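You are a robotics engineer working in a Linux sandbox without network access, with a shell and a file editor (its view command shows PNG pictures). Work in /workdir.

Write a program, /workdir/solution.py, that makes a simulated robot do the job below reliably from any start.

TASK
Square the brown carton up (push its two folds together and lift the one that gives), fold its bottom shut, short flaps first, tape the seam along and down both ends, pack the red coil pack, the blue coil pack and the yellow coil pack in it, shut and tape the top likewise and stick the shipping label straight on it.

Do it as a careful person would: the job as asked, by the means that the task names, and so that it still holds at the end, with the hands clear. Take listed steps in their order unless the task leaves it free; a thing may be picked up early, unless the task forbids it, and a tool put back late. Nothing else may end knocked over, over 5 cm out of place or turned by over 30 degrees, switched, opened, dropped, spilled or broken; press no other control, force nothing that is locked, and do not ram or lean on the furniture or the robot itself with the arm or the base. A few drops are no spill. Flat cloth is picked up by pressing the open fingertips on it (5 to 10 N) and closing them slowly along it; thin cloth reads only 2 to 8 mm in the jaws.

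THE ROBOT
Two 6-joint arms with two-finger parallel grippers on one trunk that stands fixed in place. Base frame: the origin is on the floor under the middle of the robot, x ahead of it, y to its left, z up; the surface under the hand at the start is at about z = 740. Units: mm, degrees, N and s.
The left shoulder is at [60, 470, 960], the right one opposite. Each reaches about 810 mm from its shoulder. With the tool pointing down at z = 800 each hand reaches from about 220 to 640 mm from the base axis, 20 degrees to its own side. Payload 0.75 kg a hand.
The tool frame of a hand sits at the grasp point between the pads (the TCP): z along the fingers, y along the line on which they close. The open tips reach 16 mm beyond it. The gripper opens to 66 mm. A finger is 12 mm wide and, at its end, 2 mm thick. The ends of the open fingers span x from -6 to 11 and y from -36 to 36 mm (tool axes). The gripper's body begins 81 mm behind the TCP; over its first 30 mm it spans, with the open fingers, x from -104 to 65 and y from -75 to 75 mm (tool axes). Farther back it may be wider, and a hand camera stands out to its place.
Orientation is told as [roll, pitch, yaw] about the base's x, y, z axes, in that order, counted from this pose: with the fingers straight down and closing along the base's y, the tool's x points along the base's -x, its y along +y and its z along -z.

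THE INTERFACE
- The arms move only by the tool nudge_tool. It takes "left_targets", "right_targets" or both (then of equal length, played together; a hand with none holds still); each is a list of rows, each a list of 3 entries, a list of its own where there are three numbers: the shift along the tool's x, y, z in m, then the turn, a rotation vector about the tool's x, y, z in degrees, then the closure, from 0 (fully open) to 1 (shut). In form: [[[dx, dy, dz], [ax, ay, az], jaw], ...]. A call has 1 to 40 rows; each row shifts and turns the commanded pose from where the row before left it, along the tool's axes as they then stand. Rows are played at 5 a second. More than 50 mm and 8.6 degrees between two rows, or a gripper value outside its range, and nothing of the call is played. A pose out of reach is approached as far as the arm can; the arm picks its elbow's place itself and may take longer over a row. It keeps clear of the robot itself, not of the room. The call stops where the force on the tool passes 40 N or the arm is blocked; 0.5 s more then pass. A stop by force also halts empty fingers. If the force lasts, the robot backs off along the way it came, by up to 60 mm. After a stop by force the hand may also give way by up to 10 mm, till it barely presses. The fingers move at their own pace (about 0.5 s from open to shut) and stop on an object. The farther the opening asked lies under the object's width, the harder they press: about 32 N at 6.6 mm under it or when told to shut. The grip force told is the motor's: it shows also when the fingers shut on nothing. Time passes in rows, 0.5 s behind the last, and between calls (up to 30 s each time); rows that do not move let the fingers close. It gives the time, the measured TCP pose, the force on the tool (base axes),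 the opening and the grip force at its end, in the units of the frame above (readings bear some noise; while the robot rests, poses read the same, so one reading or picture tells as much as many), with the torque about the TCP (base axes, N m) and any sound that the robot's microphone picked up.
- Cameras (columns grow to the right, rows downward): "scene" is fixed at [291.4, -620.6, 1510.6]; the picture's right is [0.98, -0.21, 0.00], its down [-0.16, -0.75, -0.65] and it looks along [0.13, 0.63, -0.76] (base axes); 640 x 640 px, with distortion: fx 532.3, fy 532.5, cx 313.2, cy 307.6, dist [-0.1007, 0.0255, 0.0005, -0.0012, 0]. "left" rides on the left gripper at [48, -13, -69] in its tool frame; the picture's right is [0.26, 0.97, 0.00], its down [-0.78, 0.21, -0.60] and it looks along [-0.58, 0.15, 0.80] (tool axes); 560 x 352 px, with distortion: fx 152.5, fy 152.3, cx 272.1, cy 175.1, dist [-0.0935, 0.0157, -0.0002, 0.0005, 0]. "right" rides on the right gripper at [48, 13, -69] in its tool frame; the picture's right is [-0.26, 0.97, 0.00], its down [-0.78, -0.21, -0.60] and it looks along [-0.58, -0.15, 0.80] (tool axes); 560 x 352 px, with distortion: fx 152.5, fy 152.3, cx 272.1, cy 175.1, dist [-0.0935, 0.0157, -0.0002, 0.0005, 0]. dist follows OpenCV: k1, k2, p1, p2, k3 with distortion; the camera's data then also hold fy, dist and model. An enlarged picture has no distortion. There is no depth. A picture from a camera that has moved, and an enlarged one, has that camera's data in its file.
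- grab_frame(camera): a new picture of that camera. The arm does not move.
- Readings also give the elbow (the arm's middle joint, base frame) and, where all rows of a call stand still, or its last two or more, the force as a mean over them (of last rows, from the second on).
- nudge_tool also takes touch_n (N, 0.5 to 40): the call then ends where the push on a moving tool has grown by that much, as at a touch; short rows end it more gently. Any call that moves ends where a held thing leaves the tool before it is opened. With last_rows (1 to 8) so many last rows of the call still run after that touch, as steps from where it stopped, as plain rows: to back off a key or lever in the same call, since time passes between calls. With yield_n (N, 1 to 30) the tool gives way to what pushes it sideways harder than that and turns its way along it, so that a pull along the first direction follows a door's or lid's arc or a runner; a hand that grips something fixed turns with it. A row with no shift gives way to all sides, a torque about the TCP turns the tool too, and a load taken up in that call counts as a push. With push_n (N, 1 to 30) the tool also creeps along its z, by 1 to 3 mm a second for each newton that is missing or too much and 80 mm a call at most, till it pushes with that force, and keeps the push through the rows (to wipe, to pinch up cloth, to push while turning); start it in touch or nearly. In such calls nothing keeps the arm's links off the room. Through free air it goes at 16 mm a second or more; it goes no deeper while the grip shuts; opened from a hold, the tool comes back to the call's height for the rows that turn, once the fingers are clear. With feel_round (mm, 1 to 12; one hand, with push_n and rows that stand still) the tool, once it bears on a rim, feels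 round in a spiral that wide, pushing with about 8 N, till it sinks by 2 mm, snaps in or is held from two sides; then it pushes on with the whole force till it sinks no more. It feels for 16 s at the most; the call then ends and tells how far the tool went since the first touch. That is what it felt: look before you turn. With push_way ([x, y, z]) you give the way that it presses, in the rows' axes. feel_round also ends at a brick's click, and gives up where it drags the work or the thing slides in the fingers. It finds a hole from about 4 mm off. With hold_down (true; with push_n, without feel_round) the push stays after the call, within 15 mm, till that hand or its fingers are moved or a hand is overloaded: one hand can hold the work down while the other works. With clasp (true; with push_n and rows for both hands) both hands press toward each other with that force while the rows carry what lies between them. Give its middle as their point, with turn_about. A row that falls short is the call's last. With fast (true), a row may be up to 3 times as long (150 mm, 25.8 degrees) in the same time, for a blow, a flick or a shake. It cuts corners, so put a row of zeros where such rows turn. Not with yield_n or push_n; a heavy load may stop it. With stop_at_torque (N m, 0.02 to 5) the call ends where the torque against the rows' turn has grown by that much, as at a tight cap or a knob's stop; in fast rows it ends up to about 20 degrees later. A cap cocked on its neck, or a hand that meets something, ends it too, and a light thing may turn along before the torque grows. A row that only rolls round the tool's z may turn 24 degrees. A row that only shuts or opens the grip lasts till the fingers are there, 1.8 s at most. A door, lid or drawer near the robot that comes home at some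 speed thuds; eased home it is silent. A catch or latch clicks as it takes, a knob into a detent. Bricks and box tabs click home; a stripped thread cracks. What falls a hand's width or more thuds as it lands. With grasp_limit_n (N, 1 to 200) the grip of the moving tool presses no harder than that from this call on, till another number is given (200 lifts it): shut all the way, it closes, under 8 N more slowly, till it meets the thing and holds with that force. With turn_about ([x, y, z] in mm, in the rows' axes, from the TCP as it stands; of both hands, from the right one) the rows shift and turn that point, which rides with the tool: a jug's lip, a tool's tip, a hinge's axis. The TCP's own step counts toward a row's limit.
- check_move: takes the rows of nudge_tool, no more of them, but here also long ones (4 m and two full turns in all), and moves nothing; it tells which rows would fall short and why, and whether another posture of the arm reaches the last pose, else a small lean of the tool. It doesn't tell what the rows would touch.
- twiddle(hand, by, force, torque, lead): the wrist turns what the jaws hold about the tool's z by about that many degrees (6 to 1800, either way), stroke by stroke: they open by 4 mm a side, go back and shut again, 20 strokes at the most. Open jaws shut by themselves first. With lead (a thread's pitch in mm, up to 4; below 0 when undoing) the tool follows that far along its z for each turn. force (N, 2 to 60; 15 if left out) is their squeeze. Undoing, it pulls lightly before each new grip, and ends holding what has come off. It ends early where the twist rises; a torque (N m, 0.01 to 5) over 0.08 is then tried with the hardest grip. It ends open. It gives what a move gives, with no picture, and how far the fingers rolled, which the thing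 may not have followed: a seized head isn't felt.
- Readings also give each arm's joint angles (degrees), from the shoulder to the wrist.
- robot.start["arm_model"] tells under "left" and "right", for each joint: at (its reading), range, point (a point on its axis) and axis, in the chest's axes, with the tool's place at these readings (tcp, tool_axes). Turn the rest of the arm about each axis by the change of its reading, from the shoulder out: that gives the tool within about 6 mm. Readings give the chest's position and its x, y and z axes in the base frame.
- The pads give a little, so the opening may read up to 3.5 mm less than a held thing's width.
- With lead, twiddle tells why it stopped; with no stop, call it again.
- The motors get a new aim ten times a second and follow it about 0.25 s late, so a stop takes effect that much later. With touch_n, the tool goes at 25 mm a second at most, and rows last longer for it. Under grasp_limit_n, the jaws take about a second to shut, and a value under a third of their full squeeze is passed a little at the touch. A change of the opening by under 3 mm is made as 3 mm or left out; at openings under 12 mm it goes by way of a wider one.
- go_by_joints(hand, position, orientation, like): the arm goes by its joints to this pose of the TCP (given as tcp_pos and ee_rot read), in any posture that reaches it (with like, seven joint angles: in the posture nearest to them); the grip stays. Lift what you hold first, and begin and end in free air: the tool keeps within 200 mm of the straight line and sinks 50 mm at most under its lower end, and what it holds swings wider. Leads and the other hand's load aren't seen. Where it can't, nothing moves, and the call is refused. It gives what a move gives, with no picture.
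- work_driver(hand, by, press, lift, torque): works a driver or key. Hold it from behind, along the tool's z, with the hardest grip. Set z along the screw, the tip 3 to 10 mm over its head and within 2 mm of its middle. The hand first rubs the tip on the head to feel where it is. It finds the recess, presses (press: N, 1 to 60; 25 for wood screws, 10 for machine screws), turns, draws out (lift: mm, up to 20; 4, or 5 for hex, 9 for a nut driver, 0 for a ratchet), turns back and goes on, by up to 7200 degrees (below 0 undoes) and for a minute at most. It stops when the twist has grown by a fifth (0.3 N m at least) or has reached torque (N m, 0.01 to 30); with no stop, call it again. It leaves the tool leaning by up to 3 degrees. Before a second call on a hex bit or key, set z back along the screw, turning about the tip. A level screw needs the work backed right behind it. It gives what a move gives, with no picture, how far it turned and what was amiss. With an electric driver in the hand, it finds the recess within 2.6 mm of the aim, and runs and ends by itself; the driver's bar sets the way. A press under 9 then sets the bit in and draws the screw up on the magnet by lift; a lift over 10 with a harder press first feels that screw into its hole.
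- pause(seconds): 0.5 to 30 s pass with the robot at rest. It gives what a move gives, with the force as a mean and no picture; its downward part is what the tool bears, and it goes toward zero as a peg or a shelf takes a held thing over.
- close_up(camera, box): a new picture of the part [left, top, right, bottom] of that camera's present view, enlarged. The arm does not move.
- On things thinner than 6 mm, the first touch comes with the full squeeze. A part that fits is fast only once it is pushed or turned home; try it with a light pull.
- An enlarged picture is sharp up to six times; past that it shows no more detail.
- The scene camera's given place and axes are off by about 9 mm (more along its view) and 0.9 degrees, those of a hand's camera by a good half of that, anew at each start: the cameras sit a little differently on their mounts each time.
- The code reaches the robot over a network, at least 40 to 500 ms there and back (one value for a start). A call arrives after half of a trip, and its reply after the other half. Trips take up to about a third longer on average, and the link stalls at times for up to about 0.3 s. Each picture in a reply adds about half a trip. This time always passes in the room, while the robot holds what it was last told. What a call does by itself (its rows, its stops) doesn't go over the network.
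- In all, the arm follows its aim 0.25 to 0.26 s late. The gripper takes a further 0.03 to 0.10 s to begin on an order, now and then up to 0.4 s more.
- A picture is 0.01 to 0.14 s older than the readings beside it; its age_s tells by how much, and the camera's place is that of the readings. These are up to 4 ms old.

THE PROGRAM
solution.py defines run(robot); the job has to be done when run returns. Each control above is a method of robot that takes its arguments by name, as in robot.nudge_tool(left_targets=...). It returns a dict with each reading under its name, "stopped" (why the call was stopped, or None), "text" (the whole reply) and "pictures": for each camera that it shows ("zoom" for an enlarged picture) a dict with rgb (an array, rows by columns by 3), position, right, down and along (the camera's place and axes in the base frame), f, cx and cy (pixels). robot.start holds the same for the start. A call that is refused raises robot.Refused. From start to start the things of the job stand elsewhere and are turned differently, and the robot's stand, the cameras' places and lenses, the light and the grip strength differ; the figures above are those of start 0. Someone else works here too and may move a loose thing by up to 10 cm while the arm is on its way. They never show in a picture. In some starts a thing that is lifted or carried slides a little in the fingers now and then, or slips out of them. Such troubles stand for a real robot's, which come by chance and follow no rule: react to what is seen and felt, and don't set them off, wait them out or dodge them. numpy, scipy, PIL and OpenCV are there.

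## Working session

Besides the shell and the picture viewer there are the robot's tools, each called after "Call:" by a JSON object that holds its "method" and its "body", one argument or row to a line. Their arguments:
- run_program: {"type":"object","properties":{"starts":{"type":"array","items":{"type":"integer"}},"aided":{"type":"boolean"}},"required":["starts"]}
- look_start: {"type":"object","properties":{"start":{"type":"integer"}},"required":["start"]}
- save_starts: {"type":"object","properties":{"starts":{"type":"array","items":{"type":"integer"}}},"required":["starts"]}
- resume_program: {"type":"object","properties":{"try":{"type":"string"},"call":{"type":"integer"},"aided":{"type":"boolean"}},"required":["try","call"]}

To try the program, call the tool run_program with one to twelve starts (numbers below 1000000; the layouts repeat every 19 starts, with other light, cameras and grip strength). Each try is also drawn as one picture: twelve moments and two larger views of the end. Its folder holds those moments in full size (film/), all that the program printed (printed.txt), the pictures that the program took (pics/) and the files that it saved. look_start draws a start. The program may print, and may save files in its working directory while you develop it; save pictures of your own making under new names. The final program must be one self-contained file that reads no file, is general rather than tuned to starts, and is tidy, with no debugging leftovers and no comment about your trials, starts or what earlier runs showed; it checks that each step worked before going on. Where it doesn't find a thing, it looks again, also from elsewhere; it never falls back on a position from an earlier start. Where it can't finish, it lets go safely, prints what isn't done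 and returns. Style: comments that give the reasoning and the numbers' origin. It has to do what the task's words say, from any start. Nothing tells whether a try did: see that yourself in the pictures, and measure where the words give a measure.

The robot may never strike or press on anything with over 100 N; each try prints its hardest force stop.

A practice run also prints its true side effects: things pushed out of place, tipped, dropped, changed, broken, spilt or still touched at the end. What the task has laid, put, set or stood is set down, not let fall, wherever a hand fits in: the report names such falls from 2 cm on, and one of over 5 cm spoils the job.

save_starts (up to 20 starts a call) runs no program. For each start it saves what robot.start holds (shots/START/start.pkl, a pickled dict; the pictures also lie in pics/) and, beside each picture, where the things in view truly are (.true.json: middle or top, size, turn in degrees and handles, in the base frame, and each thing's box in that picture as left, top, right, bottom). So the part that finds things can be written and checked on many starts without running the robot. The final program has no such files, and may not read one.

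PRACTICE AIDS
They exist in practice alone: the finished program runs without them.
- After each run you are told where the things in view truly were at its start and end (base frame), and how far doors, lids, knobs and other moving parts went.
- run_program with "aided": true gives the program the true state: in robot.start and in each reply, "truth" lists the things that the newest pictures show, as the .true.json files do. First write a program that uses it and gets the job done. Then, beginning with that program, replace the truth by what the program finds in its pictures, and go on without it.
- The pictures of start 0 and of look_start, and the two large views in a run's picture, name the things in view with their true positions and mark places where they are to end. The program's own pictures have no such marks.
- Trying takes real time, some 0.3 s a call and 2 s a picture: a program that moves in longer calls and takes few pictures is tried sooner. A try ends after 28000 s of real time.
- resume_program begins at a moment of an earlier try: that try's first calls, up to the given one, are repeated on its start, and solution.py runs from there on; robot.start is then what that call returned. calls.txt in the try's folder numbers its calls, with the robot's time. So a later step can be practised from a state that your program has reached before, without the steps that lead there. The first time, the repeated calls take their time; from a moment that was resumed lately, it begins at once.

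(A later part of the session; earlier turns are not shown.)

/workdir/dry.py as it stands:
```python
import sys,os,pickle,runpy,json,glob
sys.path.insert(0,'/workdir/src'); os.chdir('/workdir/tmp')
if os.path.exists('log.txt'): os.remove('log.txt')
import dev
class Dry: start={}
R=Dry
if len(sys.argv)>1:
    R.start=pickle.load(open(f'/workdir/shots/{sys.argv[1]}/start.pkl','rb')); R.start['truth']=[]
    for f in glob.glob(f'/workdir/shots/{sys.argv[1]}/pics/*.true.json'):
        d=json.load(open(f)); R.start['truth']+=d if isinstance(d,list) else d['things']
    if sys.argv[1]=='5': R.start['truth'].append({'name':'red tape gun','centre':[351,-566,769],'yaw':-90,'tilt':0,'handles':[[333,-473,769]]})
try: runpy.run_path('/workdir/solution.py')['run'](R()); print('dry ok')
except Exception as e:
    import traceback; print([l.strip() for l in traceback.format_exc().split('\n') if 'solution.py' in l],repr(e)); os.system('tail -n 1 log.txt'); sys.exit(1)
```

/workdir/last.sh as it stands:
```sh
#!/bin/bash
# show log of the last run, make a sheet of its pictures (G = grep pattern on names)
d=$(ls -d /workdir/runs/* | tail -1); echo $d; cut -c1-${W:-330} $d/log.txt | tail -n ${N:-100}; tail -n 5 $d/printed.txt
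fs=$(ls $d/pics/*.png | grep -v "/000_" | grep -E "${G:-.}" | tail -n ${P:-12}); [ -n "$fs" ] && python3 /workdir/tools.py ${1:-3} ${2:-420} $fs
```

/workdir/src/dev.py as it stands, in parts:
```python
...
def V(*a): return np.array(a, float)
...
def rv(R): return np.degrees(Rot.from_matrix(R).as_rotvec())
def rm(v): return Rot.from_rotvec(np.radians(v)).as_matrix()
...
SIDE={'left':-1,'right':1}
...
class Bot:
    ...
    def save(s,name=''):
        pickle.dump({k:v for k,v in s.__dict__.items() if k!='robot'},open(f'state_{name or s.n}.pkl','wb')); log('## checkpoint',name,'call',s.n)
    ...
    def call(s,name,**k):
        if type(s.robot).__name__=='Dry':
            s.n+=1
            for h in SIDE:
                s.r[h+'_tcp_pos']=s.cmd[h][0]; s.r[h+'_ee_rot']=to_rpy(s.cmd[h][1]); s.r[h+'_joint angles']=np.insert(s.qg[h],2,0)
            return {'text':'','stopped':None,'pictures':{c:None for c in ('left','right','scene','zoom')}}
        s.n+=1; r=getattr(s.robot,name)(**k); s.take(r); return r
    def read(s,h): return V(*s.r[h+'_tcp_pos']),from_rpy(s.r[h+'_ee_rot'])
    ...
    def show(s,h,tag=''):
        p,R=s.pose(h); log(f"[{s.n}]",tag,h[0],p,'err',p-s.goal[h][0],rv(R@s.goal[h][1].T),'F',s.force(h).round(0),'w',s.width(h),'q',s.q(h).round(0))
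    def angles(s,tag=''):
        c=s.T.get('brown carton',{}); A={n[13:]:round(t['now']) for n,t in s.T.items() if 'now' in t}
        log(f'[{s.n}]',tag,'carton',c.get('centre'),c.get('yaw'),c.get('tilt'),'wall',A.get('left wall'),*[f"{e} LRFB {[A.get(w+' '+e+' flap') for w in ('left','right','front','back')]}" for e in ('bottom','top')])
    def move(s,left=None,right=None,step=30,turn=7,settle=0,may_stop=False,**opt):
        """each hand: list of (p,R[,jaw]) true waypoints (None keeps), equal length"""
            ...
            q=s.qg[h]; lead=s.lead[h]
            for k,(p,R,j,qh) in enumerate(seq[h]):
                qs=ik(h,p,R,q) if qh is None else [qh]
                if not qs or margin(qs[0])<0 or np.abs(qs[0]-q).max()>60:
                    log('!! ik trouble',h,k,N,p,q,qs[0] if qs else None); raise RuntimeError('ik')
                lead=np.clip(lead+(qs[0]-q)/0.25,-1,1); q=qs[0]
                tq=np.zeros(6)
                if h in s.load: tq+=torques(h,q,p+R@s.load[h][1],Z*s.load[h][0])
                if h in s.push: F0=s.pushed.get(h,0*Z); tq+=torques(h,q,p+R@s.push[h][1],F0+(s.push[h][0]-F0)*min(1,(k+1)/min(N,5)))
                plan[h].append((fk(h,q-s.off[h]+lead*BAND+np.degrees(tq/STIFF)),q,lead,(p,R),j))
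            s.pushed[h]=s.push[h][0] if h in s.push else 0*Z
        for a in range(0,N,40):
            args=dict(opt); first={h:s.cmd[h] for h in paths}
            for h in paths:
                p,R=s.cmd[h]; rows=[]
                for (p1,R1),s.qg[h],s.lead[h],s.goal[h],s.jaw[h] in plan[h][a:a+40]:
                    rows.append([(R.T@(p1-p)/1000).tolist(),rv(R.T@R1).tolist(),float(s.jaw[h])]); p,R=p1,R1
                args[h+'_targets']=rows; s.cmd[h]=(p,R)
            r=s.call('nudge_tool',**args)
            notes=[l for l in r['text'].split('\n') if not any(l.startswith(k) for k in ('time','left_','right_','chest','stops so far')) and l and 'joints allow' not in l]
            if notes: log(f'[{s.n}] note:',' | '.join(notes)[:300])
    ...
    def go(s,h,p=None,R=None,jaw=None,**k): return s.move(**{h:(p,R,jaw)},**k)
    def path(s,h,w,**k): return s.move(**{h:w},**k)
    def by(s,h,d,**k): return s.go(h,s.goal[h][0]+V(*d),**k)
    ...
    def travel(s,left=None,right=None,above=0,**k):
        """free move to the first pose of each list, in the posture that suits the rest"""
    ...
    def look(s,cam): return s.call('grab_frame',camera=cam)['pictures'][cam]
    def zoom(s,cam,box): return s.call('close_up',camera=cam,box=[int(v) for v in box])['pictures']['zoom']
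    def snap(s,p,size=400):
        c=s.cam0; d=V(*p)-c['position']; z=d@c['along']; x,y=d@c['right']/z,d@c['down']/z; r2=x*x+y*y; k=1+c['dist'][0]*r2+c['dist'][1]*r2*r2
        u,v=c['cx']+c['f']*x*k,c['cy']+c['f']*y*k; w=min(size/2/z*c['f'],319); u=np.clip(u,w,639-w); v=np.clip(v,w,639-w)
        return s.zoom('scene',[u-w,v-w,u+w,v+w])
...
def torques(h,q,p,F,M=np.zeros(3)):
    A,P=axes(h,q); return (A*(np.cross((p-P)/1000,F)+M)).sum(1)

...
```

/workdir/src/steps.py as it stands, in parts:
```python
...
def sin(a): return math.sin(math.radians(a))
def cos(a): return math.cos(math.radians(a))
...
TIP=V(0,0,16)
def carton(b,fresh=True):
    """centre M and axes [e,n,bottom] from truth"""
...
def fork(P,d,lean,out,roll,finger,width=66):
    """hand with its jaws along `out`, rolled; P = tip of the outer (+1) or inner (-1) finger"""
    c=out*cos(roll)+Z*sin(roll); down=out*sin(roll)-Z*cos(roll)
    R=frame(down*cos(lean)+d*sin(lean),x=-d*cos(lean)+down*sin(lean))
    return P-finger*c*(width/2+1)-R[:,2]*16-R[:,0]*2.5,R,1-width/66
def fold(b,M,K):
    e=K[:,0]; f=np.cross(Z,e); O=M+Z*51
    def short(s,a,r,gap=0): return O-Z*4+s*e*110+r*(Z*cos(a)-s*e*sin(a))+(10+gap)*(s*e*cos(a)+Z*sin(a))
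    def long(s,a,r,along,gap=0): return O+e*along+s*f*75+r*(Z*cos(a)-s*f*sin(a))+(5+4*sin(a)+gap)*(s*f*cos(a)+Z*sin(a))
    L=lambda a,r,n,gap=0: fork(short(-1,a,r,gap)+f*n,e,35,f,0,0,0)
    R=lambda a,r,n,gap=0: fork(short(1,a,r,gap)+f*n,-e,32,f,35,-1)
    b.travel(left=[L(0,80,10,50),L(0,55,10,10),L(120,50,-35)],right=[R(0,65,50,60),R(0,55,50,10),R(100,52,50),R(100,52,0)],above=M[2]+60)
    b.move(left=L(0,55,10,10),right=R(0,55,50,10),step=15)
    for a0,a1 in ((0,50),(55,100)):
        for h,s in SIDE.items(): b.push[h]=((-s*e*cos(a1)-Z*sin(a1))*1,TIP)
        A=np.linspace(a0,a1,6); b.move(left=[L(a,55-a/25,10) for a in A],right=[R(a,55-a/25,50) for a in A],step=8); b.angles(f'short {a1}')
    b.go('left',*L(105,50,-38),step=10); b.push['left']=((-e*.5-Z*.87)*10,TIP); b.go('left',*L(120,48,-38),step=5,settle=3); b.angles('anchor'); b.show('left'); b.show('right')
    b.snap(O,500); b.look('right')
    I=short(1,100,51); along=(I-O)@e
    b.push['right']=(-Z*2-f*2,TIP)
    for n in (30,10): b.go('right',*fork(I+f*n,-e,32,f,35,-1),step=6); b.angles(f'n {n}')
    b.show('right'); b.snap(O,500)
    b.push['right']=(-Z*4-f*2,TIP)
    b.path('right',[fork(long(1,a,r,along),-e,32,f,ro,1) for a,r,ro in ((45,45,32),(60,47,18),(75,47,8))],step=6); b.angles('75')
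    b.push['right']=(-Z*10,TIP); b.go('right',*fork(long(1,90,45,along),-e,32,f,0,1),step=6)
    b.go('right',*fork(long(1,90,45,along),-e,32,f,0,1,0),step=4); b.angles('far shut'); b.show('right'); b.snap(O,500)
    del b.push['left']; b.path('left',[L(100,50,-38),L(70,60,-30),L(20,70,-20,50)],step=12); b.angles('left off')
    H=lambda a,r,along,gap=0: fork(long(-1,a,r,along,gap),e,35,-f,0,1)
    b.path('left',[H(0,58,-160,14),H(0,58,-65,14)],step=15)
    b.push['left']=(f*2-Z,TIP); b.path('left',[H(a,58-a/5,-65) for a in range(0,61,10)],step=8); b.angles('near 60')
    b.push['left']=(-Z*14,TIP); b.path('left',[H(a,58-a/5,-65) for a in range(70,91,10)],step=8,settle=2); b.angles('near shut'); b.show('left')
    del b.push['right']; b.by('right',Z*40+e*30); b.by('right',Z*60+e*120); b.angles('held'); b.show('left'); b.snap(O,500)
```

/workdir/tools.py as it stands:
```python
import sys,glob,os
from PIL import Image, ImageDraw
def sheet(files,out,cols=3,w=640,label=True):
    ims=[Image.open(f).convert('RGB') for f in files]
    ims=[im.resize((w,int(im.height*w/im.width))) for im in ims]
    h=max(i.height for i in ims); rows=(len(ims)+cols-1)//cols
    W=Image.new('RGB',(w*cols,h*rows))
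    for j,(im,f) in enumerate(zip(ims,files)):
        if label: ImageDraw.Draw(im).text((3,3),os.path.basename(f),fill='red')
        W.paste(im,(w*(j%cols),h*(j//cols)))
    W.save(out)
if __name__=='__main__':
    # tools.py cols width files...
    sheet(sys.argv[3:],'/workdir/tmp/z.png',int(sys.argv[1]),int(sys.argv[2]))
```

View /workdir/runs/036_start5/film.png

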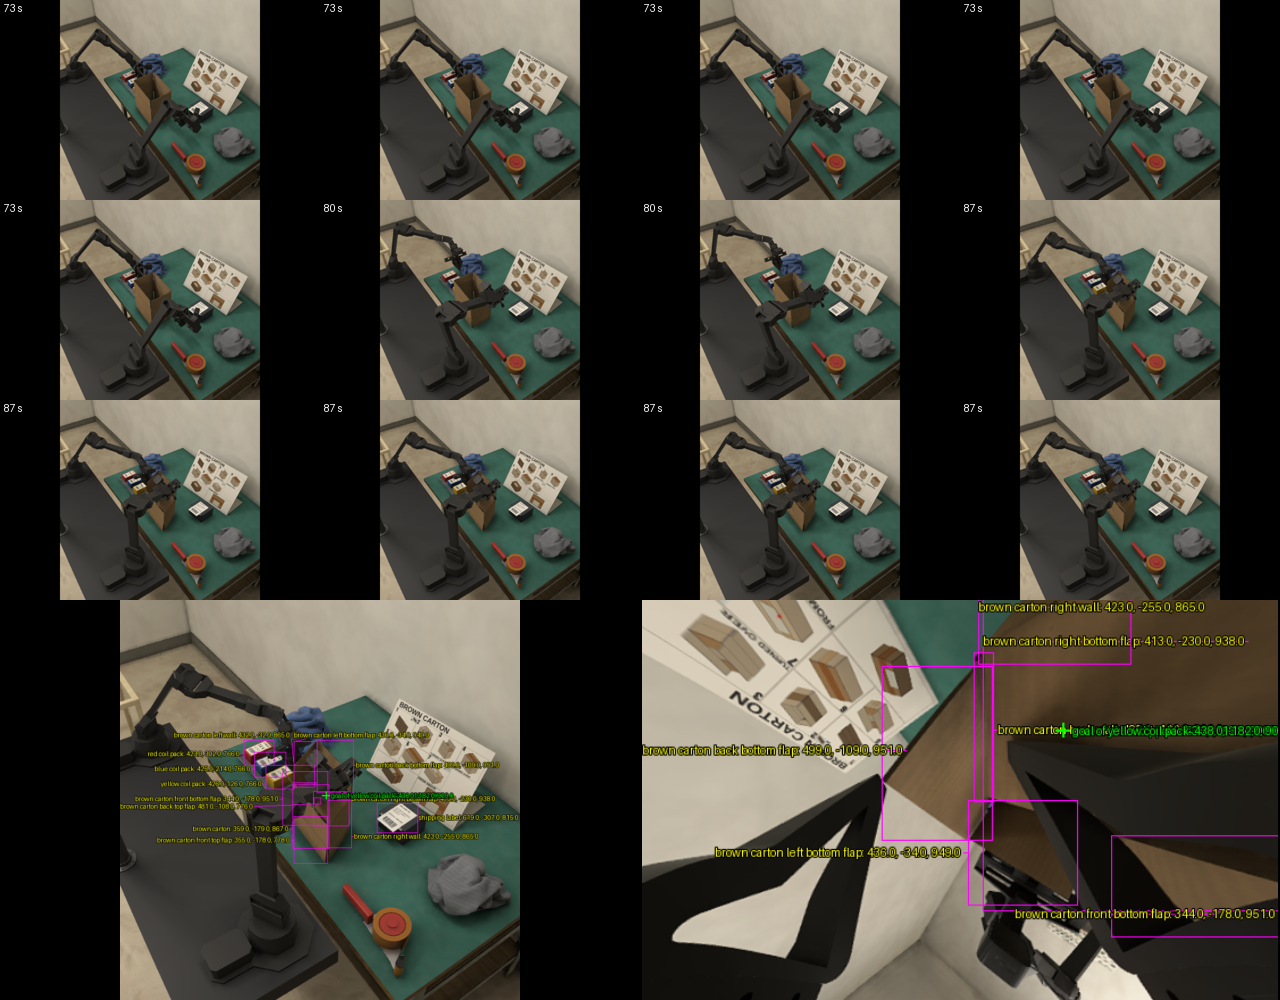

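```bash
cd /workdir
python3 - <<'E'
s=open('/workdir/src/steps.py').read()
i=s.index('def fold(b,M,K):')
s=s[:i]+'''class Top:
    """the four upper flaps of a standing carton"""
    def __init__(s,M,K):
        s.e=K[:,0]*np.sign(-K[1,0]); s.f=np.cross(Z,s.e); s.O=M+Z*51
    def short(t,s,a,r,gap=0): return t.O-Z*4+s*t.e*110+r*(Z*cos(a)-s*t.e*sin(a))+(4+gap)*(s*t.e*cos(a)+Z*sin(a))
    def long(t,s,a,r,along,gap=0): return t.O+t.e*along+s*t.f*75+r*(Z*cos(a)-s*t.f*sin(a))+(4+gap)*(s*t.f*cos(a)+Z*sin(a))
def crease(b,M,K):
    t=Top(M,K); e,f=t.e,t.f
    def H(s,a,gap=0):
        lean=np.interp(a,[0,60,120],[40,30,15]); r=np.interp(a,[0,50,90,120],[62,60,48,40])
        return fork(t.short(s,a,r,gap+8.5*abs(cos(a+lean))),-s*e,lean,f,0,0,46)
    def moves(A,gap=0,**k): b.move(**{h:[H(s,a,gap) for a in A] for h,s in SIDE.items()},**k)
    b.travel(**{h:[H(s,0,45),H(s,60),H(s,120)] for h,s in SIDE.items()},above=M[2]+140)
    moves([0],8,step=15)
    for a0,a1 in ((0,30),(35,60),(65,90),(95,120)):
        for h,s in SIDE.items(): b.push[h]=((-s*e*cos(a1)-Z*sin(a1))*(2 if a1<100 else 7),TIP)
        moves(np.linspace(a0,a1,4),step=8,settle=1); b.angles(f'short {a1}')
    b.show('left'); b.show('right'); b.snap(t.O,500)
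    b.call('pause',seconds=10); b.angles('held'); b.push.clear()
    moves([100,80,60],step=10); b.move(**{h:(b.goal[h][0]+Z*50+s*e*40,None) for h,s in SIDE.items()}); b.angles('released')
def fold(b,M,K):
    t=Top(M,K); e,f,O=t.e,t.f,t.O
    L=lambda a,r,n,gap=0: fork(t.short(-1,a,r,gap+6)+f*n,e,20,f,0,0,0)
    I=t.short(1,98,51,6); along=(I-O)@e
    R=lambda n,up=0: fork(I+f*n+Z*up,-e,32,f,35,-1)
    b.travel(left=[L(70,45,-25,50),L(120,45,-25)],right=[R(50,70),R(50),R(0)],above=M[2]+140)
    b.go('left',*L(72,45,-25,5),step=15); b.path('left',[L(a,45,-25) for a in (90,110)],step=8)
    b.push['left']=((-e*.5-Z*.87)*10,TIP); b.go('left',*L(120,45,-25),step=5,settle=3); b.angles('anchor'); b.show('left')
    b.push['right']=(-Z*2,TIP); b.go('right',*R(50),step=8); b.angles('straddle'); b.show('right')
    b.snap(O,500); b.look('right')
    b.push['right']=(-Z*2-f*2,TIP)
    for n in (30,10): b.go('right',*R(n),step=6); b.angles(f'n {n}')
    b.show('right'); b.snap(O,500)
    b.push['right']=(-Z*4-f*2,TIP)
    F=lambda a,r,ro,w=66: fork(t.long(1,a,r,along,1+4*sin(a)),-e,32,f,ro,1,w)
    b.path('right',[F(45,45,32),F(55,47,22)],step=6); b.angles('55')
    del b.push['left']; b.path('left',[L(100,45,-25),L(70,50,-25,40)],step=12); b.angles('left off')
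    b.path('right',[F(75,47,8)],step=6); b.angles('75')
    b.push['right']=(-Z*10,TIP); b.go('right',*F(90,45,0),step=6)
    b.go('right',*F(90,45,0,0),step=4); b.angles('far shut'); b.show('right'); b.snap(O,500)
    H=lambda a,r,along,gap=0: fork(t.long(-1,a,r,along,gap+1+4*sin(a)),e,35,-f,0,1)
    b.by('left',Z*30-e*80); b.path('left',[H(0,90,-160,14),H(0,58,-160,14),H(0,58,-65,14)],step=15)
    b.push['left']=(f*2-Z,TIP); b.path('left',[H(a,58-a/5,-65) for a in range(0,61,10)],step=8); b.angles('near 60')
    b.push['left']=(-Z*14,TIP); b.path('left',[H(a,58-a/5,-65) for a in range(70,91,10)],step=8,settle=2); b.angles('near shut'); b.show('left')
    del b.push['right']; b.by('right',Z*40+e*30); b.by('right',Z*60+e*120); b.angles('held'); b.show('left'); b.snap(O,500)
'''
open('/workdir/src/steps.py','w').write(s)
E
cat > solution.py <<'E'
import sys; sys.path.insert(0,'/workdir/src')
from steps import *
def run(robot):
    b=Bot(robot,'/workdir/runs/034_start5/state_stand.pkl'); M,K=b.extra['pose']
    crease(b,M,K); M,K=carton(b); b.save('creased')
    fold(b,M,K); M,K=carton(b); b.save('shut')
E
python3 dry.py
```

```text
dry ok
```

Call:
{"method": "resume_program", "body": {
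  "try": "034_start5",
  "call": 31,
  "aided": true
}}

```text
start 5: the program crashed; ended at 99 s after 9 calls; force stops 0; side effects: order carton left bottom is still touched; order carton right bottom is still touched; order carton back bottom is still touched; order carton front bottom is still touched; picture: runs/037_start5/film.png
truly, at the start (base frame, mm): brown carton middle [412.0, -144.0, 742.0], turned -83.0 degrees; red coil pack middle [423.0, 302.0, 766.0], turned -88.0 degrees; brown carton inside top [368.0, -150.0, 819.0], turned -83.0 degrees; blue coil pack middle [425.0, 214.0, 766.0], turned -90.0 degrees; yellow coil pack middle [426.0, 126.0, 766.0], turned -87.0 degrees; shipping label middle [619.0, -307.0, 815.0], turned -84.0 degrees; grey pack tray middle [425.0, 214.0, 747.0], turned -89.0 degrees; brown carton front bottom flap middle [324.0, -156.0, 742.0], turned to 0.0 degrees (shut 90.0, open 0.0); brown carton left bottom flap middle [324.0, -121.0, 749.0], turned to 0.0 degrees (shut 90.0, open 0.0); brown carton left wall middle [408.0, -110.0, 749.0], turned to 2.0 degrees (shut 90.0, open 0.0); brown carton back bottom flap middle [344.0, -305.0, 751.0], turned to 0.2 degrees (shut 90.0, open 0.0); brown carton back wall middle [432.0, -293.0, 751.0], turned to 178.0 degrees (shut 90.0, open 0.0); blue work shirt middle [625.0, 288.0, 784.0], its own corners (two of the hem, then the upper outer ends) [[533.0, 280.0, 743.0], [636.0, 306.0, 742.0], [545.0, 164.0, 752.0], [558.0, 347.0, 741.0]], the middle of its top edge [734.0, 257.0, 745.0], 12% lying open; brown carton right wall middle [436.0, -328.0, 744.0], turned to 2.0 degrees (shut 90.0, open 0.0); brown carton left top flap middle [492.0, -99.0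, 749.0], turned to 0.0 degrees (shut 90.0, open 0.0); brown carton front top flap middle [501.0, -133.0, 742.0], turned to 0.0 degrees (shut 90.0, open 0.0)
truly, at the end (base frame, mm): brown carton middle [311.0, -112.0, 866.0], turned -93.0 degrees; red coil pack middle [423.0, 302.0, 766.0], turned -88.0 degrees; brown carton inside top [388.0, -116.0, 911.0], turned -93.0 degrees; blue coil pack middle [425.0, 214.0, 766.0], turned -90.0 degrees; yellow coil pack middle [426.0, 126.0, 766.0], turned -87.0 degrees; shipping label middle [619.0, -307.0, 815.0], turned -84.0 degrees; brown carton left bottom flap middle [393.0, -38.0, 902.0], turned to 106.9 degrees (shut 90.0, open 0.0); brown carton right bottom flap middle [382.0, -191.0, 895.0], turned to 118.3 degrees (shut 90.0, open 0.0); brown carton right wall middle [382.0, -225.0, 866.0], turned to 92.0 degrees (shut 90.0, open 0.0); brown carton left wall middle [394.0, -2.0, 866.0], turned to 92.0 degrees (shut 90.0, open 0.0); brown carton back bottom flap middle [465.0, -115.0, 955.0], turned to -0.2 degrees (shut 90.0, open 0.0); brown carton front bottom flap middle [311.0, -112.0, 955.0], turned to 0.9 degrees (shut 90.0, open 0.0); brown carton back wall middle [465.0, -115.0, 866.0], turned to 88.0 degrees (shut 90.0, open 0.0); brown carton right top flap middle [382.0, -225.0, 781.0], turned to -0.0 degrees (shut 90.0, open 0.0); brown carton left top flap middle [394.0, -2.0, 781.0], turned to -0.0 degrees (shut 90.0, open 0.0); brown carton back top flap middle [464.0, -115.0, 778.0], turned to 1.7 degrees (shut 90.0, open 0.0)
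truly, parts that move: brown carton front bottom flap turns from 90 (shut) to 0 (open) degrees: 0 at the start, 0 to 0.9 on the way, 0.9 at the end; brown carton left bottom flap turns from 90 (shut) to 0 (open) degrees: 0 at the start, 0 to 106.9 on the way, 106.9 at the end; brown carton left wall turns from 90 (shut) to 0 (open) degrees: 2 at the start, 2 to 94.7 on the way, 92 at the end; brown carton back bottom flap turns from 90 (shut) to 0 (open) degrees: 0.2 at the start, -0.2 to 0.3 on the way, -0.2 at the end; brown carton back wall turns from 90 (shut) to 0 (open) degrees: 178 at the start, 85.3 to 178 on the way, 88 at the end; brown carton right wall turns from 90 (shut) to 0 (open) degrees: 2 at the start, 2 to 94.7 on the way, 92 at the end; brown carton left top flap turns from 90 (shut) to 0 (open) degrees: 0 at the start, 0 to 0 on the way, -0 at the end; brown carton front top flap turns from 90 (shut) to 0 (open) degrees: 0 at the start, 0 to 0 on the way, 0 at the end
Traceback (most recent call last):
  File "solution.py", line 5, in run
    crease(b,M,K); M,K=carton(b); b.save('creased')
    ~~~~~~^^^^^^^
  File "/workdir/src/steps.py", line 79, in crease
    moves([100,80,60],step=10); b.move(**{h:(b.goal[h][0]+Z*50+s*e*40,None) for h,s in SIDE.items()}); b.angles('released')
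    ~~~~~^^^^^^^^^^^^^^^^^^^^^
  File "/workdir/src/steps.py", line 71, in moves
    def moves(A,gap=0,**k): b.move(**{h:[H(s,a,gap) for a in A] for h,s in SIDE.items()},**k)
                            ~~~~~~^^^^^^^^^^^^^^^^^^^^^^^^^^^^^^^^^^^^^^^^^^^^^^^^^^^^^^^^^^^
  File "/workdir/src/dev.py", line 145, in move
    r=s.call('nudge_tool',**args)
  File "/workdir/src/dev.py", line 95, in call
    s.n+=1; r=getattr(s.robot,name)(**k); s.take(r); return r
              ~~~~~~~~~~~~~~~~~~~~~^^^^^
Refused: row 1 steps farther than a row can; nothing moved
```

```bash
cd /workdir && W=170 G="zoom|right" ./last.sh 3 500
```

```text
/workdir/runs/037_start5
resumed /workdir/runs/034_start5/state_stand.pkl 31
[34] short 30 carton [308.0, -112.0, 866.0] -93.0 90 wall 92 bottom LRFB [30, 27, 0, 0] top LRFB [0, 0, 1, 0]
[35] short 60 carton [308.0, -112.0, 866.0] -93.0 90 wall 92 bottom LRFB [67, 60, 0, 0] top LRFB [0, 0, 1, 0]
[36] short 90 carton [307.0, -112.0, 866.0] -93.0 90 wall 92 bottom LRFB [94, 89, 0, 0] top LRFB [0, 0, 1, -1]
[37] short 120 carton [310.0, -112.0, 866.0] -93.0 90 wall 92 bottom LRFB [107, 118, 1, 0] top LRFB [0, 0, 1, 1]
[37]  l [391.7 -34.9 923.8] err [6.9 6.1 5.9] [-0.3  0.7  2.1] F [-10.  19.  23.] w 46.0 q [ 54.  48.  43.   9.  78. -36.]
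[37]  r [ 389.5 -193.3  917.5] err [ 6.4 -8.1 -0.4] [-0.  -0.3 -1.2] F [ -8. -18.  14.] w 46.0 q [ 35.  13. 102.  14.  56. -61.]
[39] held carton [311.0, -112.0, 866.0] -93.0 90 wall 92 bottom LRFB [107, 118, 1, 0] top LRFB [0, 0, 1, 2]
           ~~~~~~~~~~~~^^
Refused: row 1 steps farther than a row can; nothing moved
```

```bash
cd /workdir && python3 - <<'E'
s=open('/workdir/src/dev.py').read()
s=s.replace("""                if h in s.push: F0=s.pushed.get(h,0*Z); tq+=torques(h,q,p+R@s.push[h][1],F0+(s.push[h][0]-F0)*min(1,(k+1)/min(N,5)))
""","""                F0=s.pushed.get(h,0*Z); F1,at=s.push.get(h,(0*Z,V(0,0,16))); tq+=torques(h,q,p+R@at,F0+(F1-F0)*min(1,(k+1)/min(N,5)))
""")
s=s.replace("""        for a in range(0,N,40):
""","""        fine={h:[] for h in paths}; last={h:s.cmd[h] for h in paths}
        for k in range(N):
            n=max(math.ceil(max(np.linalg.norm(plan[h][k][0][0]-last[h][0])/49,np.linalg.norm(rv(last[h][1].T@plan[h][k][0][1]))/8.5,.01)) for h in paths)
            for h in paths:
                (p0,R0),(p1,R1)=last[h],plan[h][k][0]; last[h]=(p1,R1)
                fine[h]+=[((p0+(p1-p0)*i/n,R0@rm(rv(R0.T@R1)*i/n)),)+plan[h][k][1:] for i in range(1,n+1)]
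        plan=fine; N=len(next(iter(plan.values())))
        for a in range(0,N,40):
""")
open('/workdir/src/dev.py','w').write(s)
s=open('/workdir/src/steps.py').read()
s=s.replace("lean=np.interp(a,[0,60,120],[40,30,15]); r=np.interp(a,[0,50,90,120],[62,60,48,40])","lean=np.interp(a,[0,60,120],[40,25,8]); r=np.interp(a,[0,50,90,120],[62,60,45,34])")
open('/workdir/src/steps.py','w').write(s)
E
python3 dry.py
```

```text
dry ok
```

Call:
{"method": "resume_program", "body": {
  "try": "034_start5",
  "call": 31,
  "aided": true
}}

```text
start 5: the program crashed; ended at 87 s after 6 calls; force stops 1, the hardest at 40 N; side effects: order carton left bottom is still touched; order carton right bottom is still touched; picture: runs/038_start5/film.png
truly, at the start (base frame, mm): brown carton middle [412.0, -144.0, 742.0], turned -83.0 degrees; red coil pack middle [423.0, 302.0, 766.0], turned -88.0 degrees; brown carton inside top [368.0, -150.0, 819.0], turned -83.0 degrees; blue coil pack middle [425.0, 214.0, 766.0], turned -90.0 degrees; yellow coil pack middle [426.0, 126.0, 766.0], turned -87.0 degrees; shipping label middle [619.0, -307.0, 815.0], turned -84.0 degrees; grey pack tray middle [425.0, 214.0, 747.0], turned -89.0 degrees; brown carton front bottom flap middle [324.0, -156.0, 742.0], turned to 0.0 degrees (shut 90.0, open 0.0); brown carton left bottom flap middle [324.0, -121.0, 749.0], turned to 0.0 degrees (shut 90.0, open 0.0); brown carton left wall middle [408.0, -110.0, 749.0], turned to 2.0 degrees (shut 90.0, open 0.0); brown carton back bottom flap middle [344.0, -305.0, 751.0], turned to 0.2 degrees (shut 90.0, open 0.0); brown carton back wall middle [432.0, -293.0, 751.0], turned to 178.0 degrees (shut 90.0, open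 0.0); blue work shirt middle [625.0, 288.0, 784.0], its own corners (two of the hem, then the upper outer ends) [[533.0, 280.0, 743.0], [636.0, 306.0, 742.0], [545.0, 164.0, 752.0], [558.0, 347.0, 741.0]], the middle of its top edge [734.0, 257.0, 745.0], 12% lying open; brown carton right wall middle [436.0, -328.0, 744.0], turned to 2.0 degrees (shut 90.0, open 0.0); brown carton left top flap middle [492.0, -99.0, 749.0], turned to 0.0 degrees (shut 90.0, open 0.0); brown carton front top flap middle [501.0, -133.0, 742.0], turned to 0.0 degrees (shut 90.0, open 0.0)
truly, at the end (base frame, mm): brown carton middle [314.0, -112.0, 866.0], turned -93.0 degrees; red coil pack middle [423.0, 302.0, 766.0], turned -88.0 degrees; brown carton inside top [391.0, -116.0, 911.0], turned -93.0 degrees; blue coil pack middle [425.0, 214.0, 766.0], turned -90.0 degrees; yellow coil pack middle [426.0, 126.0, 766.0], turned -87.0 degrees; shipping label middle [619.0, -307.0, 815.0], turned -84.0 degrees; brown carton right bottom flap middle [386.0, -187.0, 911.0], turned to 93.3 degrees (shut 90.0, open 0.0); brown carton left bottom flap middle [397.0, -38.0, 901.0], turned to 108.1 degrees (shut 90.0, open 0.0); brown carton left wall middle [397.0, -2.0, 866.0], turned to 92.0 degrees (shut 90.0, open 0.0); brown carton right wall middle [385.0, -225.0, 866.0], turned to 92.0 degrees (shut 90.0, open 0.0); brown carton back bottom flap middle [468.0, -115.0, 955.0], turned to 0.3 degrees (shut 90.0, open 0.0); brown carton front bottom flap middle [314.0, -112.0, 955.0], turned to 0.1 degrees (shut 90.0, open 0.0); brown carton back wall middle [468.0, -115.0, 866.0], turned to 88.0 degrees (shut 90.0, open 0.0); brown carton left top flap middle [397.0, -2.0, 781.0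], turned to -0.0 degrees (shut 90.0, open 0.0); brown carton right top flap middle [385.0, -225.0, 781.0], turned to -0.0 degrees (shut 90.0, open 0.0); brown carton front top flap middle [313.0, -112.0, 778.0], turned to -2.3 degrees (shut 90.0, open 0.0)
truly, parts that move: brown carton front bottom flap turns from 90 (shut) to 0 (open) degrees: 0 at the start, 0 to 0.1 on the way, 0.1 at the end; brown carton left bottom flap turns from 90 (shut) to 0 (open) degrees: 0 at the start, 0 to 108.1 on the way, 108.1 at the end; brown carton left wall turns from 90 (shut) to 0 (open) degrees: 2 at the start, 2 to 94.7 on the way, 92 at the end; brown carton back bottom flap turns from 90 (shut) to 0 (open) degrees: 0.2 at the start, 0.2 to 0.3 on the way, 0.3 at the end; brown carton back wall turns from 90 (shut) to 0 (open) degrees: 178 at the start, 85.3 to 178 on the way, 88 at the end; brown carton right wall turns from 90 (shut) to 0 (open) degrees: 2 at the start, 2 to 94.7 on the way, 92 at the end; brown carton left top flap turns from 90 (shut) to 0 (open) degrees: 0 at the start, 0 to 0 on the way, -0 at the end; brown carton front top flap turns from 90 (shut) to 0 (open) degrees: 0 at the start, -2.3 to 0 on the way, -2.3 at the end
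Traceback (most recent call last):
  File "solution.py", line 5, in run
    crease(b,M,K); M,K=carton(b); b.save('creased')
    ~~~~~~^^^^^^^
  File "/workdir/src/steps.py", line 76, in crease
    moves(np.linspace(a0,a1,4),step=8,settle=1); b.angles(f'short {a1}')
    ~~~~~^^^^^^^^^^^^^^^^^^^^^^^^^^^^^^^^^^^^^^
  File "/workdir/src/steps.py", line 71, in moves
    def moves(A,gap=0,**k): b.move(**{h:[H(s,a,gap) for a in A] for h,s in SIDE.items()},**k)
                            ~~~~~~^^^^^^^^^^^^^^^^^^^^^^^^^^^^^^^^^^^^^^^^^^^^^^^^^^^^^^^^^^^
  File "/workdir/src/dev.py", line 157, in move
    if not may_stop: raise RuntimeError('stopped')
                     ^^^^^^^^^^^^^^^^^^^^^^^^^^^^^
RuntimeError: stopped
```

```bash
cd /workdir && W=170 G="zoom|right" ./last.sh 3 500
```

```text
/workdir/runs/038_start5
resumed /workdir/runs/034_start5/state_stand.pkl 31
[34] short 30 carton [308.0, -112.0, 866.0] -93.0 90 wall 92 bottom LRFB [29, 27, 0, 0] top LRFB [0, 0, 1, 0]
[35] short 60 carton [308.0, -112.0, 866.0] -93.0 90 wall 92 bottom LRFB [66, 60, 0, 0] top LRFB [0, 0, 1, 0]
[36] short 90 carton [313.0, -112.0, 866.0] -93.0 90 wall 92 bottom LRFB [96, 85, 0, 0] top LRFB [0, 0, 1, 4]
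[37] note: stopped in row 3 (left hand): the force on the tool passed its limit at 40 N (the readings are from after the stop) (hand on the other arm); the commanded pose
                            ~~~~~~^^^^^^^^^^^^^^^^^^^^^^^^^^^^^^^^^^^^^^^^^^^^^^^^^^^^^^^^^^^
  File "/workdir/src/dev.py", line 157, in move
    if not may_stop: raise RuntimeError('stopped')
                     ^^^^^^^^^^^^^^^^^^^^^^^^^^^^^
RuntimeError: stopped
```

```bash
cd /workdir && python3 - <<'E'
s=open('/workdir/src/steps.py').read()
s=s.replace("lean=np.interp(a,[0,60,120],[40,25,8]); r=np.interp(a,[0,50,90,120],[62,60,45,34])","lean=np.interp(a,[0,60,120],[40,33,30]); r=np.interp(a,[0,50,90,120],[62,60,45,36])")
s=s.replace("+f*n,e,20,f,0,0,0)","+f*n,e,33,f,0,0,0)").replace("45,-25","40,-20").replace("50,-25","50,-20")
s=s.replace("""    b.path('right',[F(45,45,32),F(55,47,22)],step=6); b.angles('55')
""","")
s=s.replace("b.path('right',[F(75,47,8)],step=6)","b.path('right',[F(45,45,32),F(55,47,22),F(75,47,8)],step=6)")
open('/workdir/src/steps.py','w').write(s)
E
python3 dry.py
```

```text
dry ok
```

Call:
{"method": "resume_program", "body": {
  "try": "034_start5",
  "call": 31,
  "aided": true
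}}

```text
start 5: the program crashed; ended at 109 s after 15 calls; force stops 1, the hardest at 41 N; side effects: order carton left bottom is still touched; picture: runs/039_start5/film.png
truly, at the start (base frame, mm): brown carton middle [412.0, -144.0, 742.0], turned -83.0 degrees; red coil pack middle [423.0, 302.0, 766.0], turned -88.0 degrees; brown carton inside top [368.0, -150.0, 819.0], turned -83.0 degrees; blue coil pack middle [425.0, 214.0, 766.0], turned -90.0 degrees; yellow coil pack middle [426.0, 126.0, 766.0], turned -87.0 degrees; shipping label middle [619.0, -307.0, 815.0], turned -84.0 degrees; grey pack tray middle [425.0, 214.0, 747.0], turned -89.0 degrees; brown carton front bottom flap middle [324.0, -156.0, 742.0], turned to 0.0 degrees (shut 90.0, open 0.0); brown carton left bottom flap middle [324.0, -121.0, 749.0], turned to 0.0 degrees (shut 90.0, open 0.0); brown carton left wall middle [408.0, -110.0, 749.0], turned to 2.0 degrees (shut 90.0, open 0.0); brown carton back bottom flap middle [344.0, -305.0, 751.0], turned to 0.2 degrees (shut 90.0, open 0.0); brown carton back wall middle [432.0, -293.0, 751.0], turned to 178.0 degrees (shut 90.0, open 0.0); blue work shirt middle [625.0, 288.0, 784.0], its own corners (two of the hem, then the upper outer ends) [[533.0, 280.0, 743.0], [636.0, 306.0, 742.0], [545.0, 164.0, 752.0], [558.0, 347.0, 741.0]], the middle of its top edge [734.0, 257.0, 745.0], 12% lying open; brown carton right wall middle [436.0, -328.0, 744.0], turned to 2.0 degrees (shut 90.0, open 0.0); brown carton left top flap middle [492.0, -99.0, 749.0], turned to 0.0 degrees (shut 90.0, open 0.0); brown carton front top flap middle [501.0, -133.0, 742.0], turned to 0.0 degrees (shut 90.0, open 0.0)
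truly, at the end (base frame, mm): brown carton middle [309.0, -113.0, 866.0], turned -93.0 degrees; red coil pack middle [423.0, 302.0, 766.0], turned -88.0 degrees; brown carton inside top [386.0, -118.0, 911.0], turned -93.0 degrees; blue coil pack middle [425.0, 214.0, 766.0], turned -90.0 degrees; yellow coil pack middle [426.0, 126.0, 766.0], turned -87.0 degrees; shipping label middle [619.0, -307.0, 815.0], turned -84.0 degrees; brown carton left bottom flap middle [392.0, -39.0, 902.0], turned to 106.6 degrees (shut 90.0, open 0.0); brown carton left wall middle [392.0, -3.0, 866.0], turned to 92.3 degrees (shut 90.0, open 0.0); brown carton back bottom flap middle [463.0, -116.0, 955.0], turned to -0.6 degrees (shut 90.0, open 0.0); brown carton front bottom flap middle [310.0, -113.0, 955.0], turned to 0.7 degrees (shut 90.0, open 0.0); brown carton right bottom flap middle [380.0, -191.0, 928.0], turned to 66.7 degrees (shut 90.0, open 0.0); brown carton back wall middle [463.0, -116.0, 866.0], turned to 87.7 degrees (shut 90.0, open 0.0); brown carton left top flap middle [392.0, -3.0, 782.0], turned to -0.0 degrees (shut 90.0, open 0.0); brown carton right wall middle [380.0, -226.0, 866.0], turned to 92.3 degrees (shut 90.0, open 0.0); brown carton front top flap middle [310.0, -113.0, 778.0], turned to 0.9 degrees (shut 90.0, open 0.0); brown carton back top flap middle [462.0, -116.0, 778.0], turned to 0.8 degrees (shut 90.0, open 0.0)
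truly, parts that move: brown carton front bottom flap turns from 90 (shut) to 0 (open) degrees: 0 at the start, -1.6 to 0.7 on the way, 0.7 at the end; brown carton left bottom flap turns from 90 (shut) to 0 (open) degrees: 0 at the start, 0 to 107.2 on the way, 106.6 at the end; brown carton left wall turns from 90 (shut) to 0 (open) degrees: 2 at the start, 2 to 94.7 on the way, 92.3 at the end; brown carton back bottom flap turns from 90 (shut) to 0 (open) degrees: 0.2 at the start, -0.6 to 0.3 on the way, -0.6 at the end; brown carton back wall turns from 90 (shut) to 0 (open) degrees: 178 at the start, 85.3 to 178 on the way, 87.7 at the end; brown carton right wall turns from 90 (shut) to 0 (open) degrees: 2 at the start, 2 to 94.7 on the way, 92.3 at the end; brown carton left top flap turns from 90 (shut) to 0 (open) degrees: 0 at the start, 0 to 0 on the way, -0 at the end; brown carton front top flap turns from 90 (shut) to 0 (open) degrees: 0 at the start, 0 to 3 on the way, 0.9 at the end
Traceback (most recent call last):
  File "solution.py", line 6, in run
    fold(b,M,K); M,K=carton(b); b.save('shut')
    ~~~~^^^^^^^
  File "/workdir/src/steps.py", line 87, in fold
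    b.push['left']=((-e*.5-Z*.87)*10,TIP); b.go('left',*L(120,40,-20),step=5,settle=3); b.angles('anchor'); b.show('left')
                                           ~~~~^^^^^^^^^^^^^^^^^^^^^^^^^^^^^^^^^^^^^^^
  File "/workdir/src/dev.py", line 159, in go
    def go(s,h,p=None,R=None,jaw=None,**k): return s.move(**{h:(p,R,jaw)},**k)
                                                   ~~~~~~^^^^^^^^^^^^^^^^^^^^^
  File "/workdir/src/dev.py", line 157, in move
    if not may_stop: raise RuntimeError('stopped')
                     ^^^^^^^^^^^^^^^^^^^^^^^^^^^^^
RuntimeError: stopped
```

```bash
cd /workdir && W=170 G="zoom|right" ./last.sh 3 500
```

```text
/workdir/runs/039_start5
resumed /workdir/runs/034_start5/state_stand.pkl 31
[34] short 30 carton [308.0, -112.0, 866.0] -93.0 90 wall 92 bottom LRFB [30, 27, 0, 0] top LRFB [0, 0, 1, 0]
[35] short 60 carton [308.0, -112.0, 866.0] -93.0 90 wall 92 bottom LRFB [67, 60, 0, 0] top LRFB [0, 0, 1, 0]
[36] short 90 carton [307.0, -112.0, 866.0] -93.0 90 wall 92 bottom LRFB [95, 90, 0, 0] top LRFB [0, 0, 1, -1]
[37] short 120 carton [306.0, -112.0, 866.0] -93.0 90 wall 92 bottom LRFB [106, 110, -1, 0] top LRFB [0, 0, 3, -1]
[37]  l [383.5 -38.6 922.9] err [-1.5 -4.5  2.8] [-0.8  1.6  2.5] F [ 11. -20.  30.] w 46.0 q [ 51.  37.  66.  24.  54. -47.]
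[37]  r [ 383.3 -187.7  919.8] err [ 0.2  4.4 -0.2] [ 0.1 -1.9  2.5] F [ 7.  9. 25.] w 46.0 q [ 30.  10. 111.  35.  49. -84.]
[39] held carton [306.0, -111.0, 866.0] -93.0 90 wall 92 bottom LRFB [107, 112, -2, 0] top LRFB [0, 0, 3, -1]
[41] released carton [308.0, -112.0, 866.0] -93.0 90 wall 92 bottom LRFB [64, 67, -1, -1] top LRFB [0, 0, 2, -1]
carton [ 384.8 -113.8  866. ] e [  -4. -100.    0.] bottom [  0.   0. 100.] 4 res 1.7
## checkpoint creased call 42
[46] note: stopped in row 5 (left hand): the force on the tool passed its limit at 41 N (the readings are from after the stop); the commanded pose is now the measured one
                                                   ~~~~~~^^^^^^^^^^^^^^^^^^^^^
  File "/workdir/src/dev.py", line 157, in move
    if not may_stop: raise RuntimeError('stopped')
                     ^^^^^^^^^^^^^^^^^^^^^^^^^^^^^
RuntimeError: stopped
```

```bash
cd /workdir && ls runs/039_start5/film runs/039_start5/pics; python3 - <<'E'
from PIL import Image
import glob
f=sorted(glob.glob('/workdir/runs/039_start5/film/*'))
im=Image.open([x for x in f if x.endswith('png')][-1]); print(im.size)
z=Image.open(sorted(glob.glob('/workdir/runs/039_start5/pics/*zoom.png'))[-1]).convert('RGB'); print(z.size)
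fl=Image.open('/workdir/runs/039_start5/film.png').convert('RGB')
o=Image.new('RGB',(1300,650)); o.paste(z.resize((650,650)),(0,0)); o.paste(im.crop((150,100,430,380)).resize((650,650),Image.LANCZOS),(650,0)); o.save('tmp/z.png')
E
```

```text
runs/039_start5/film:
00_73s.png
01_73s.png
02_73s.png
03_79s.png
04_84s.png
05_84s.png
06_98s.png
07_98s.png
08_102s.png
09_108s.png
10_108s.png
11_109s.png

runs/039_start5/pics:
045_scene.json
045_scene.png
054_zoom.json
054_zoom.png
059_scene.json
059_scene.png
(640, 400)
(640, 640)
```

View /workdir/tmp/z.png

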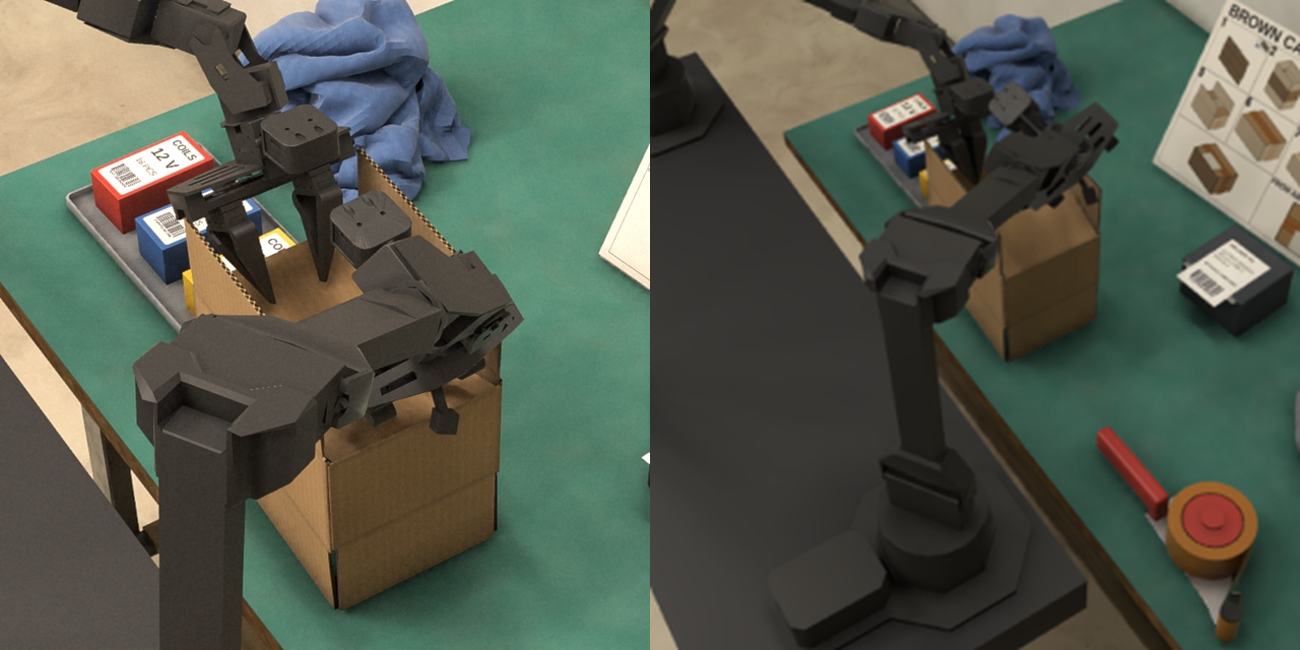

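```bash
cd /workdir && python3 - <<'E'
s=open('/workdir/src/steps.py').read()
s=s.replace("lean=np.interp(a,[0,60,120],[40,33,30])","lean=44")
s=s.replace("+f*n,e,33,f,0,0,0)","+f*n,e,44,f,0,0,0)").replace("-e,32,f","-e,44,f")
open('/workdir/src/steps.py','w').write(s)
E
python3 dry.py
```

```text
dry ok
```

Call:
{"method": "resume_program", "body": {
  "try": "034_start5",
  "call": 31,
  "aided": true
}}

```text
start 5: the program crashed; ended at 142 s after 32 calls; force stops 1, the hardest at 40 N; side effects: order carton back is still touched; order carton left bottom is still touched; order carton back bottom is still touched; picture: runs/040_start5/film.png
truly, at the start (base frame, mm): brown carton middle [412.0, -144.0, 742.0], turned -83.0 degrees; red coil pack middle [423.0, 302.0, 766.0], turned -88.0 degrees; brown carton inside top [368.0, -150.0, 819.0], turned -83.0 degrees; blue coil pack middle [425.0, 214.0, 766.0], turned -90.0 degrees; yellow coil pack middle [426.0, 126.0, 766.0], turned -87.0 degrees; shipping label middle [619.0, -307.0, 815.0], turned -84.0 degrees; grey pack tray middle [425.0, 214.0, 747.0], turned -89.0 degrees; brown carton front bottom flap middle [324.0, -156.0, 742.0], turned to 0.0 degrees (shut 90.0, open 0.0); brown carton left bottom flap middle [324.0, -121.0, 749.0], turned to 0.0 degrees (shut 90.0, open 0.0); brown carton left wall middle [408.0, -110.0, 749.0], turned to 2.0 degrees (shut 90.0, open 0.0); brown carton back bottom flap middle [344.0, -305.0, 751.0], turned to 0.2 degrees (shut 90.0, open 0.0); brown carton back wall middle [432.0, -293.0, 751.0], turned to 178.0 degrees (shut 90.0, open 0.0); blue work shirt middle [625.0, 288.0, 784.0], its own corners (two of the hem, then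 the upper outer ends) [[533.0, 280.0, 743.0], [636.0, 306.0, 742.0], [545.0, 164.0, 752.0], [558.0, 347.0, 741.0]], the middle of its top edge [734.0, 257.0, 745.0], 12% lying open; brown carton right wall middle [436.0, -328.0, 744.0], turned to 2.0 degrees (shut 90.0, open 0.0); brown carton left top flap middle [492.0, -99.0, 749.0], turned to 0.0 degrees (shut 90.0, open 0.0); brown carton front top flap middle [501.0, -133.0, 742.0], turned to 0.0 degrees (shut 90.0, open 0.0)
truly, at the end (base frame, mm): brown carton middle [258.0, -87.0, 898.0], turned -102.0 degrees; red coil pack middle [423.0, 302.0, 766.0], turned -88.0 degrees; blue coil pack middle [425.0, 214.0, 766.0], turned -90.0 degrees; yellow coil pack middle [426.0, 126.0, 766.0], turned -87.0 degrees; shipping label middle [619.0, -307.0, 815.0], turned -84.0 degrees; brown carton left bottom flap middle [352.0, -23.0, 896.0], turned to 138.2 degrees (shut 90.0, open 0.0); brown carton left wall middle [355.0, 1.0, 876.0], turned to 87.1 degrees (shut 90.0, open 0.0); brown carton right bottom flap middle [322.0, -184.0, 916.0], turned to 117.1 degrees (shut 90.0, open 0.0); brown carton back bottom flap middle [423.0, -127.0, 955.0], turned to -1.4 degrees (shut 90.0, open 0.0); brown carton back wall middle [403.0, -128.0, 868.0], turned to 92.9 degrees (shut 90.0, open 0.0); brown carton right wall middle [307.0, -217.0, 890.0], turned to 87.1 degrees (shut 90.0, open 0.0); brown carton left top flap middle [337.0, 1.0, 793.0], turned to -1.3 degrees (shut 90.0, open 0.0); brown carton front bottom flap middle [277.0, -86.0, 985.0], turned to 0.0 degrees (shut 90.0, open 0.0); brown carton back top flap middle [380.0, -128.0, 782.0], turned to 7.4 degrees (shut 90.0, open 0.0); brown carton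 right top flap middle [289.0, -218.0, 807.0], turned to -0.0 degrees (shut 90.0, open 0.0); brown carton front top flap middle [240.0, -89.0, 811.0], turned to 0.8 degrees (shut 90.0, open 0.0)
truly, parts that move: brown carton front bottom flap turns from 90 (shut) to 0 (open) degrees: 0 at the start, 0 to 1.1 on the way, 0 at the end; brown carton left bottom flap turns from 90 (shut) to 0 (open) degrees: 0 at the start, 0 to 138.3 on the way, 138.2 at the end; brown carton left wall turns from 90 (shut) to 0 (open) degrees: 2 at the start, 2 to 94.7 on the way, 87.1 at the end; brown carton back bottom flap turns from 90 (shut) to 0 (open) degrees: 0.2 at the start, -1.4 to 16.6 on the way, -1.4 at the end; brown carton back wall turns from 90 (shut) to 0 (open) degrees: 178 at the start, 85.3 to 178 on the way, 92.9 at the end; brown carton right wall turns from 90 (shut) to 0 (open) degrees: 2 at the start, 2 to 94.7 on the way, 87.1 at the end; brown carton left top flap turns from 90 (shut) to 0 (open) degrees: 0 at the start, -1.3 to 0 on the way, -1.3 at the end; brown carton front top flap turns from 90 (shut) to 0 (open) degrees: 0 at the start, 0 to 6.3 on the way, 0.8 at the end
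Traceback (most recent call last):
  File "solution.py", line 6, in run
    fold(b,M,K); M,K=carton(b); b.save('shut')
    ~~~~^^^^^^^
  File "/workdir/src/steps.py", line 103, in fold
    del b.push['right']; b.by('right',Z*40+e*30); b.by('right',Z*60+e*120); b.angles('held'); b.show('left'); b.snap(O,500)
                         ~~~~^^^^^^^^^^^^^^^^^^^
  File "/workdir/src/dev.py", line 161, in by
    def by(s,h,d,**k): return s.go(h,s.goal[h][0]+V(*d),**k)
                              ~~~~^^^^^^^^^^^^^^^^^^^^^^^^^^
  File "/workdir/src/dev.py", line 159, in go
    def go(s,h,p=None,R=None,jaw=None,**k): return s.move(**{h:(p,R,jaw)},**k)
                                                   ~~~~~~^^^^^^^^^^^^^^^^^^^^^
  File "/workdir/src/dev.py", line 157, in move
    if not may_stop: raise RuntimeError('stopped')
                     ^^^^^^^^^^^^^^^^^^^^^^^^^^^^^
RuntimeError: stopped
```

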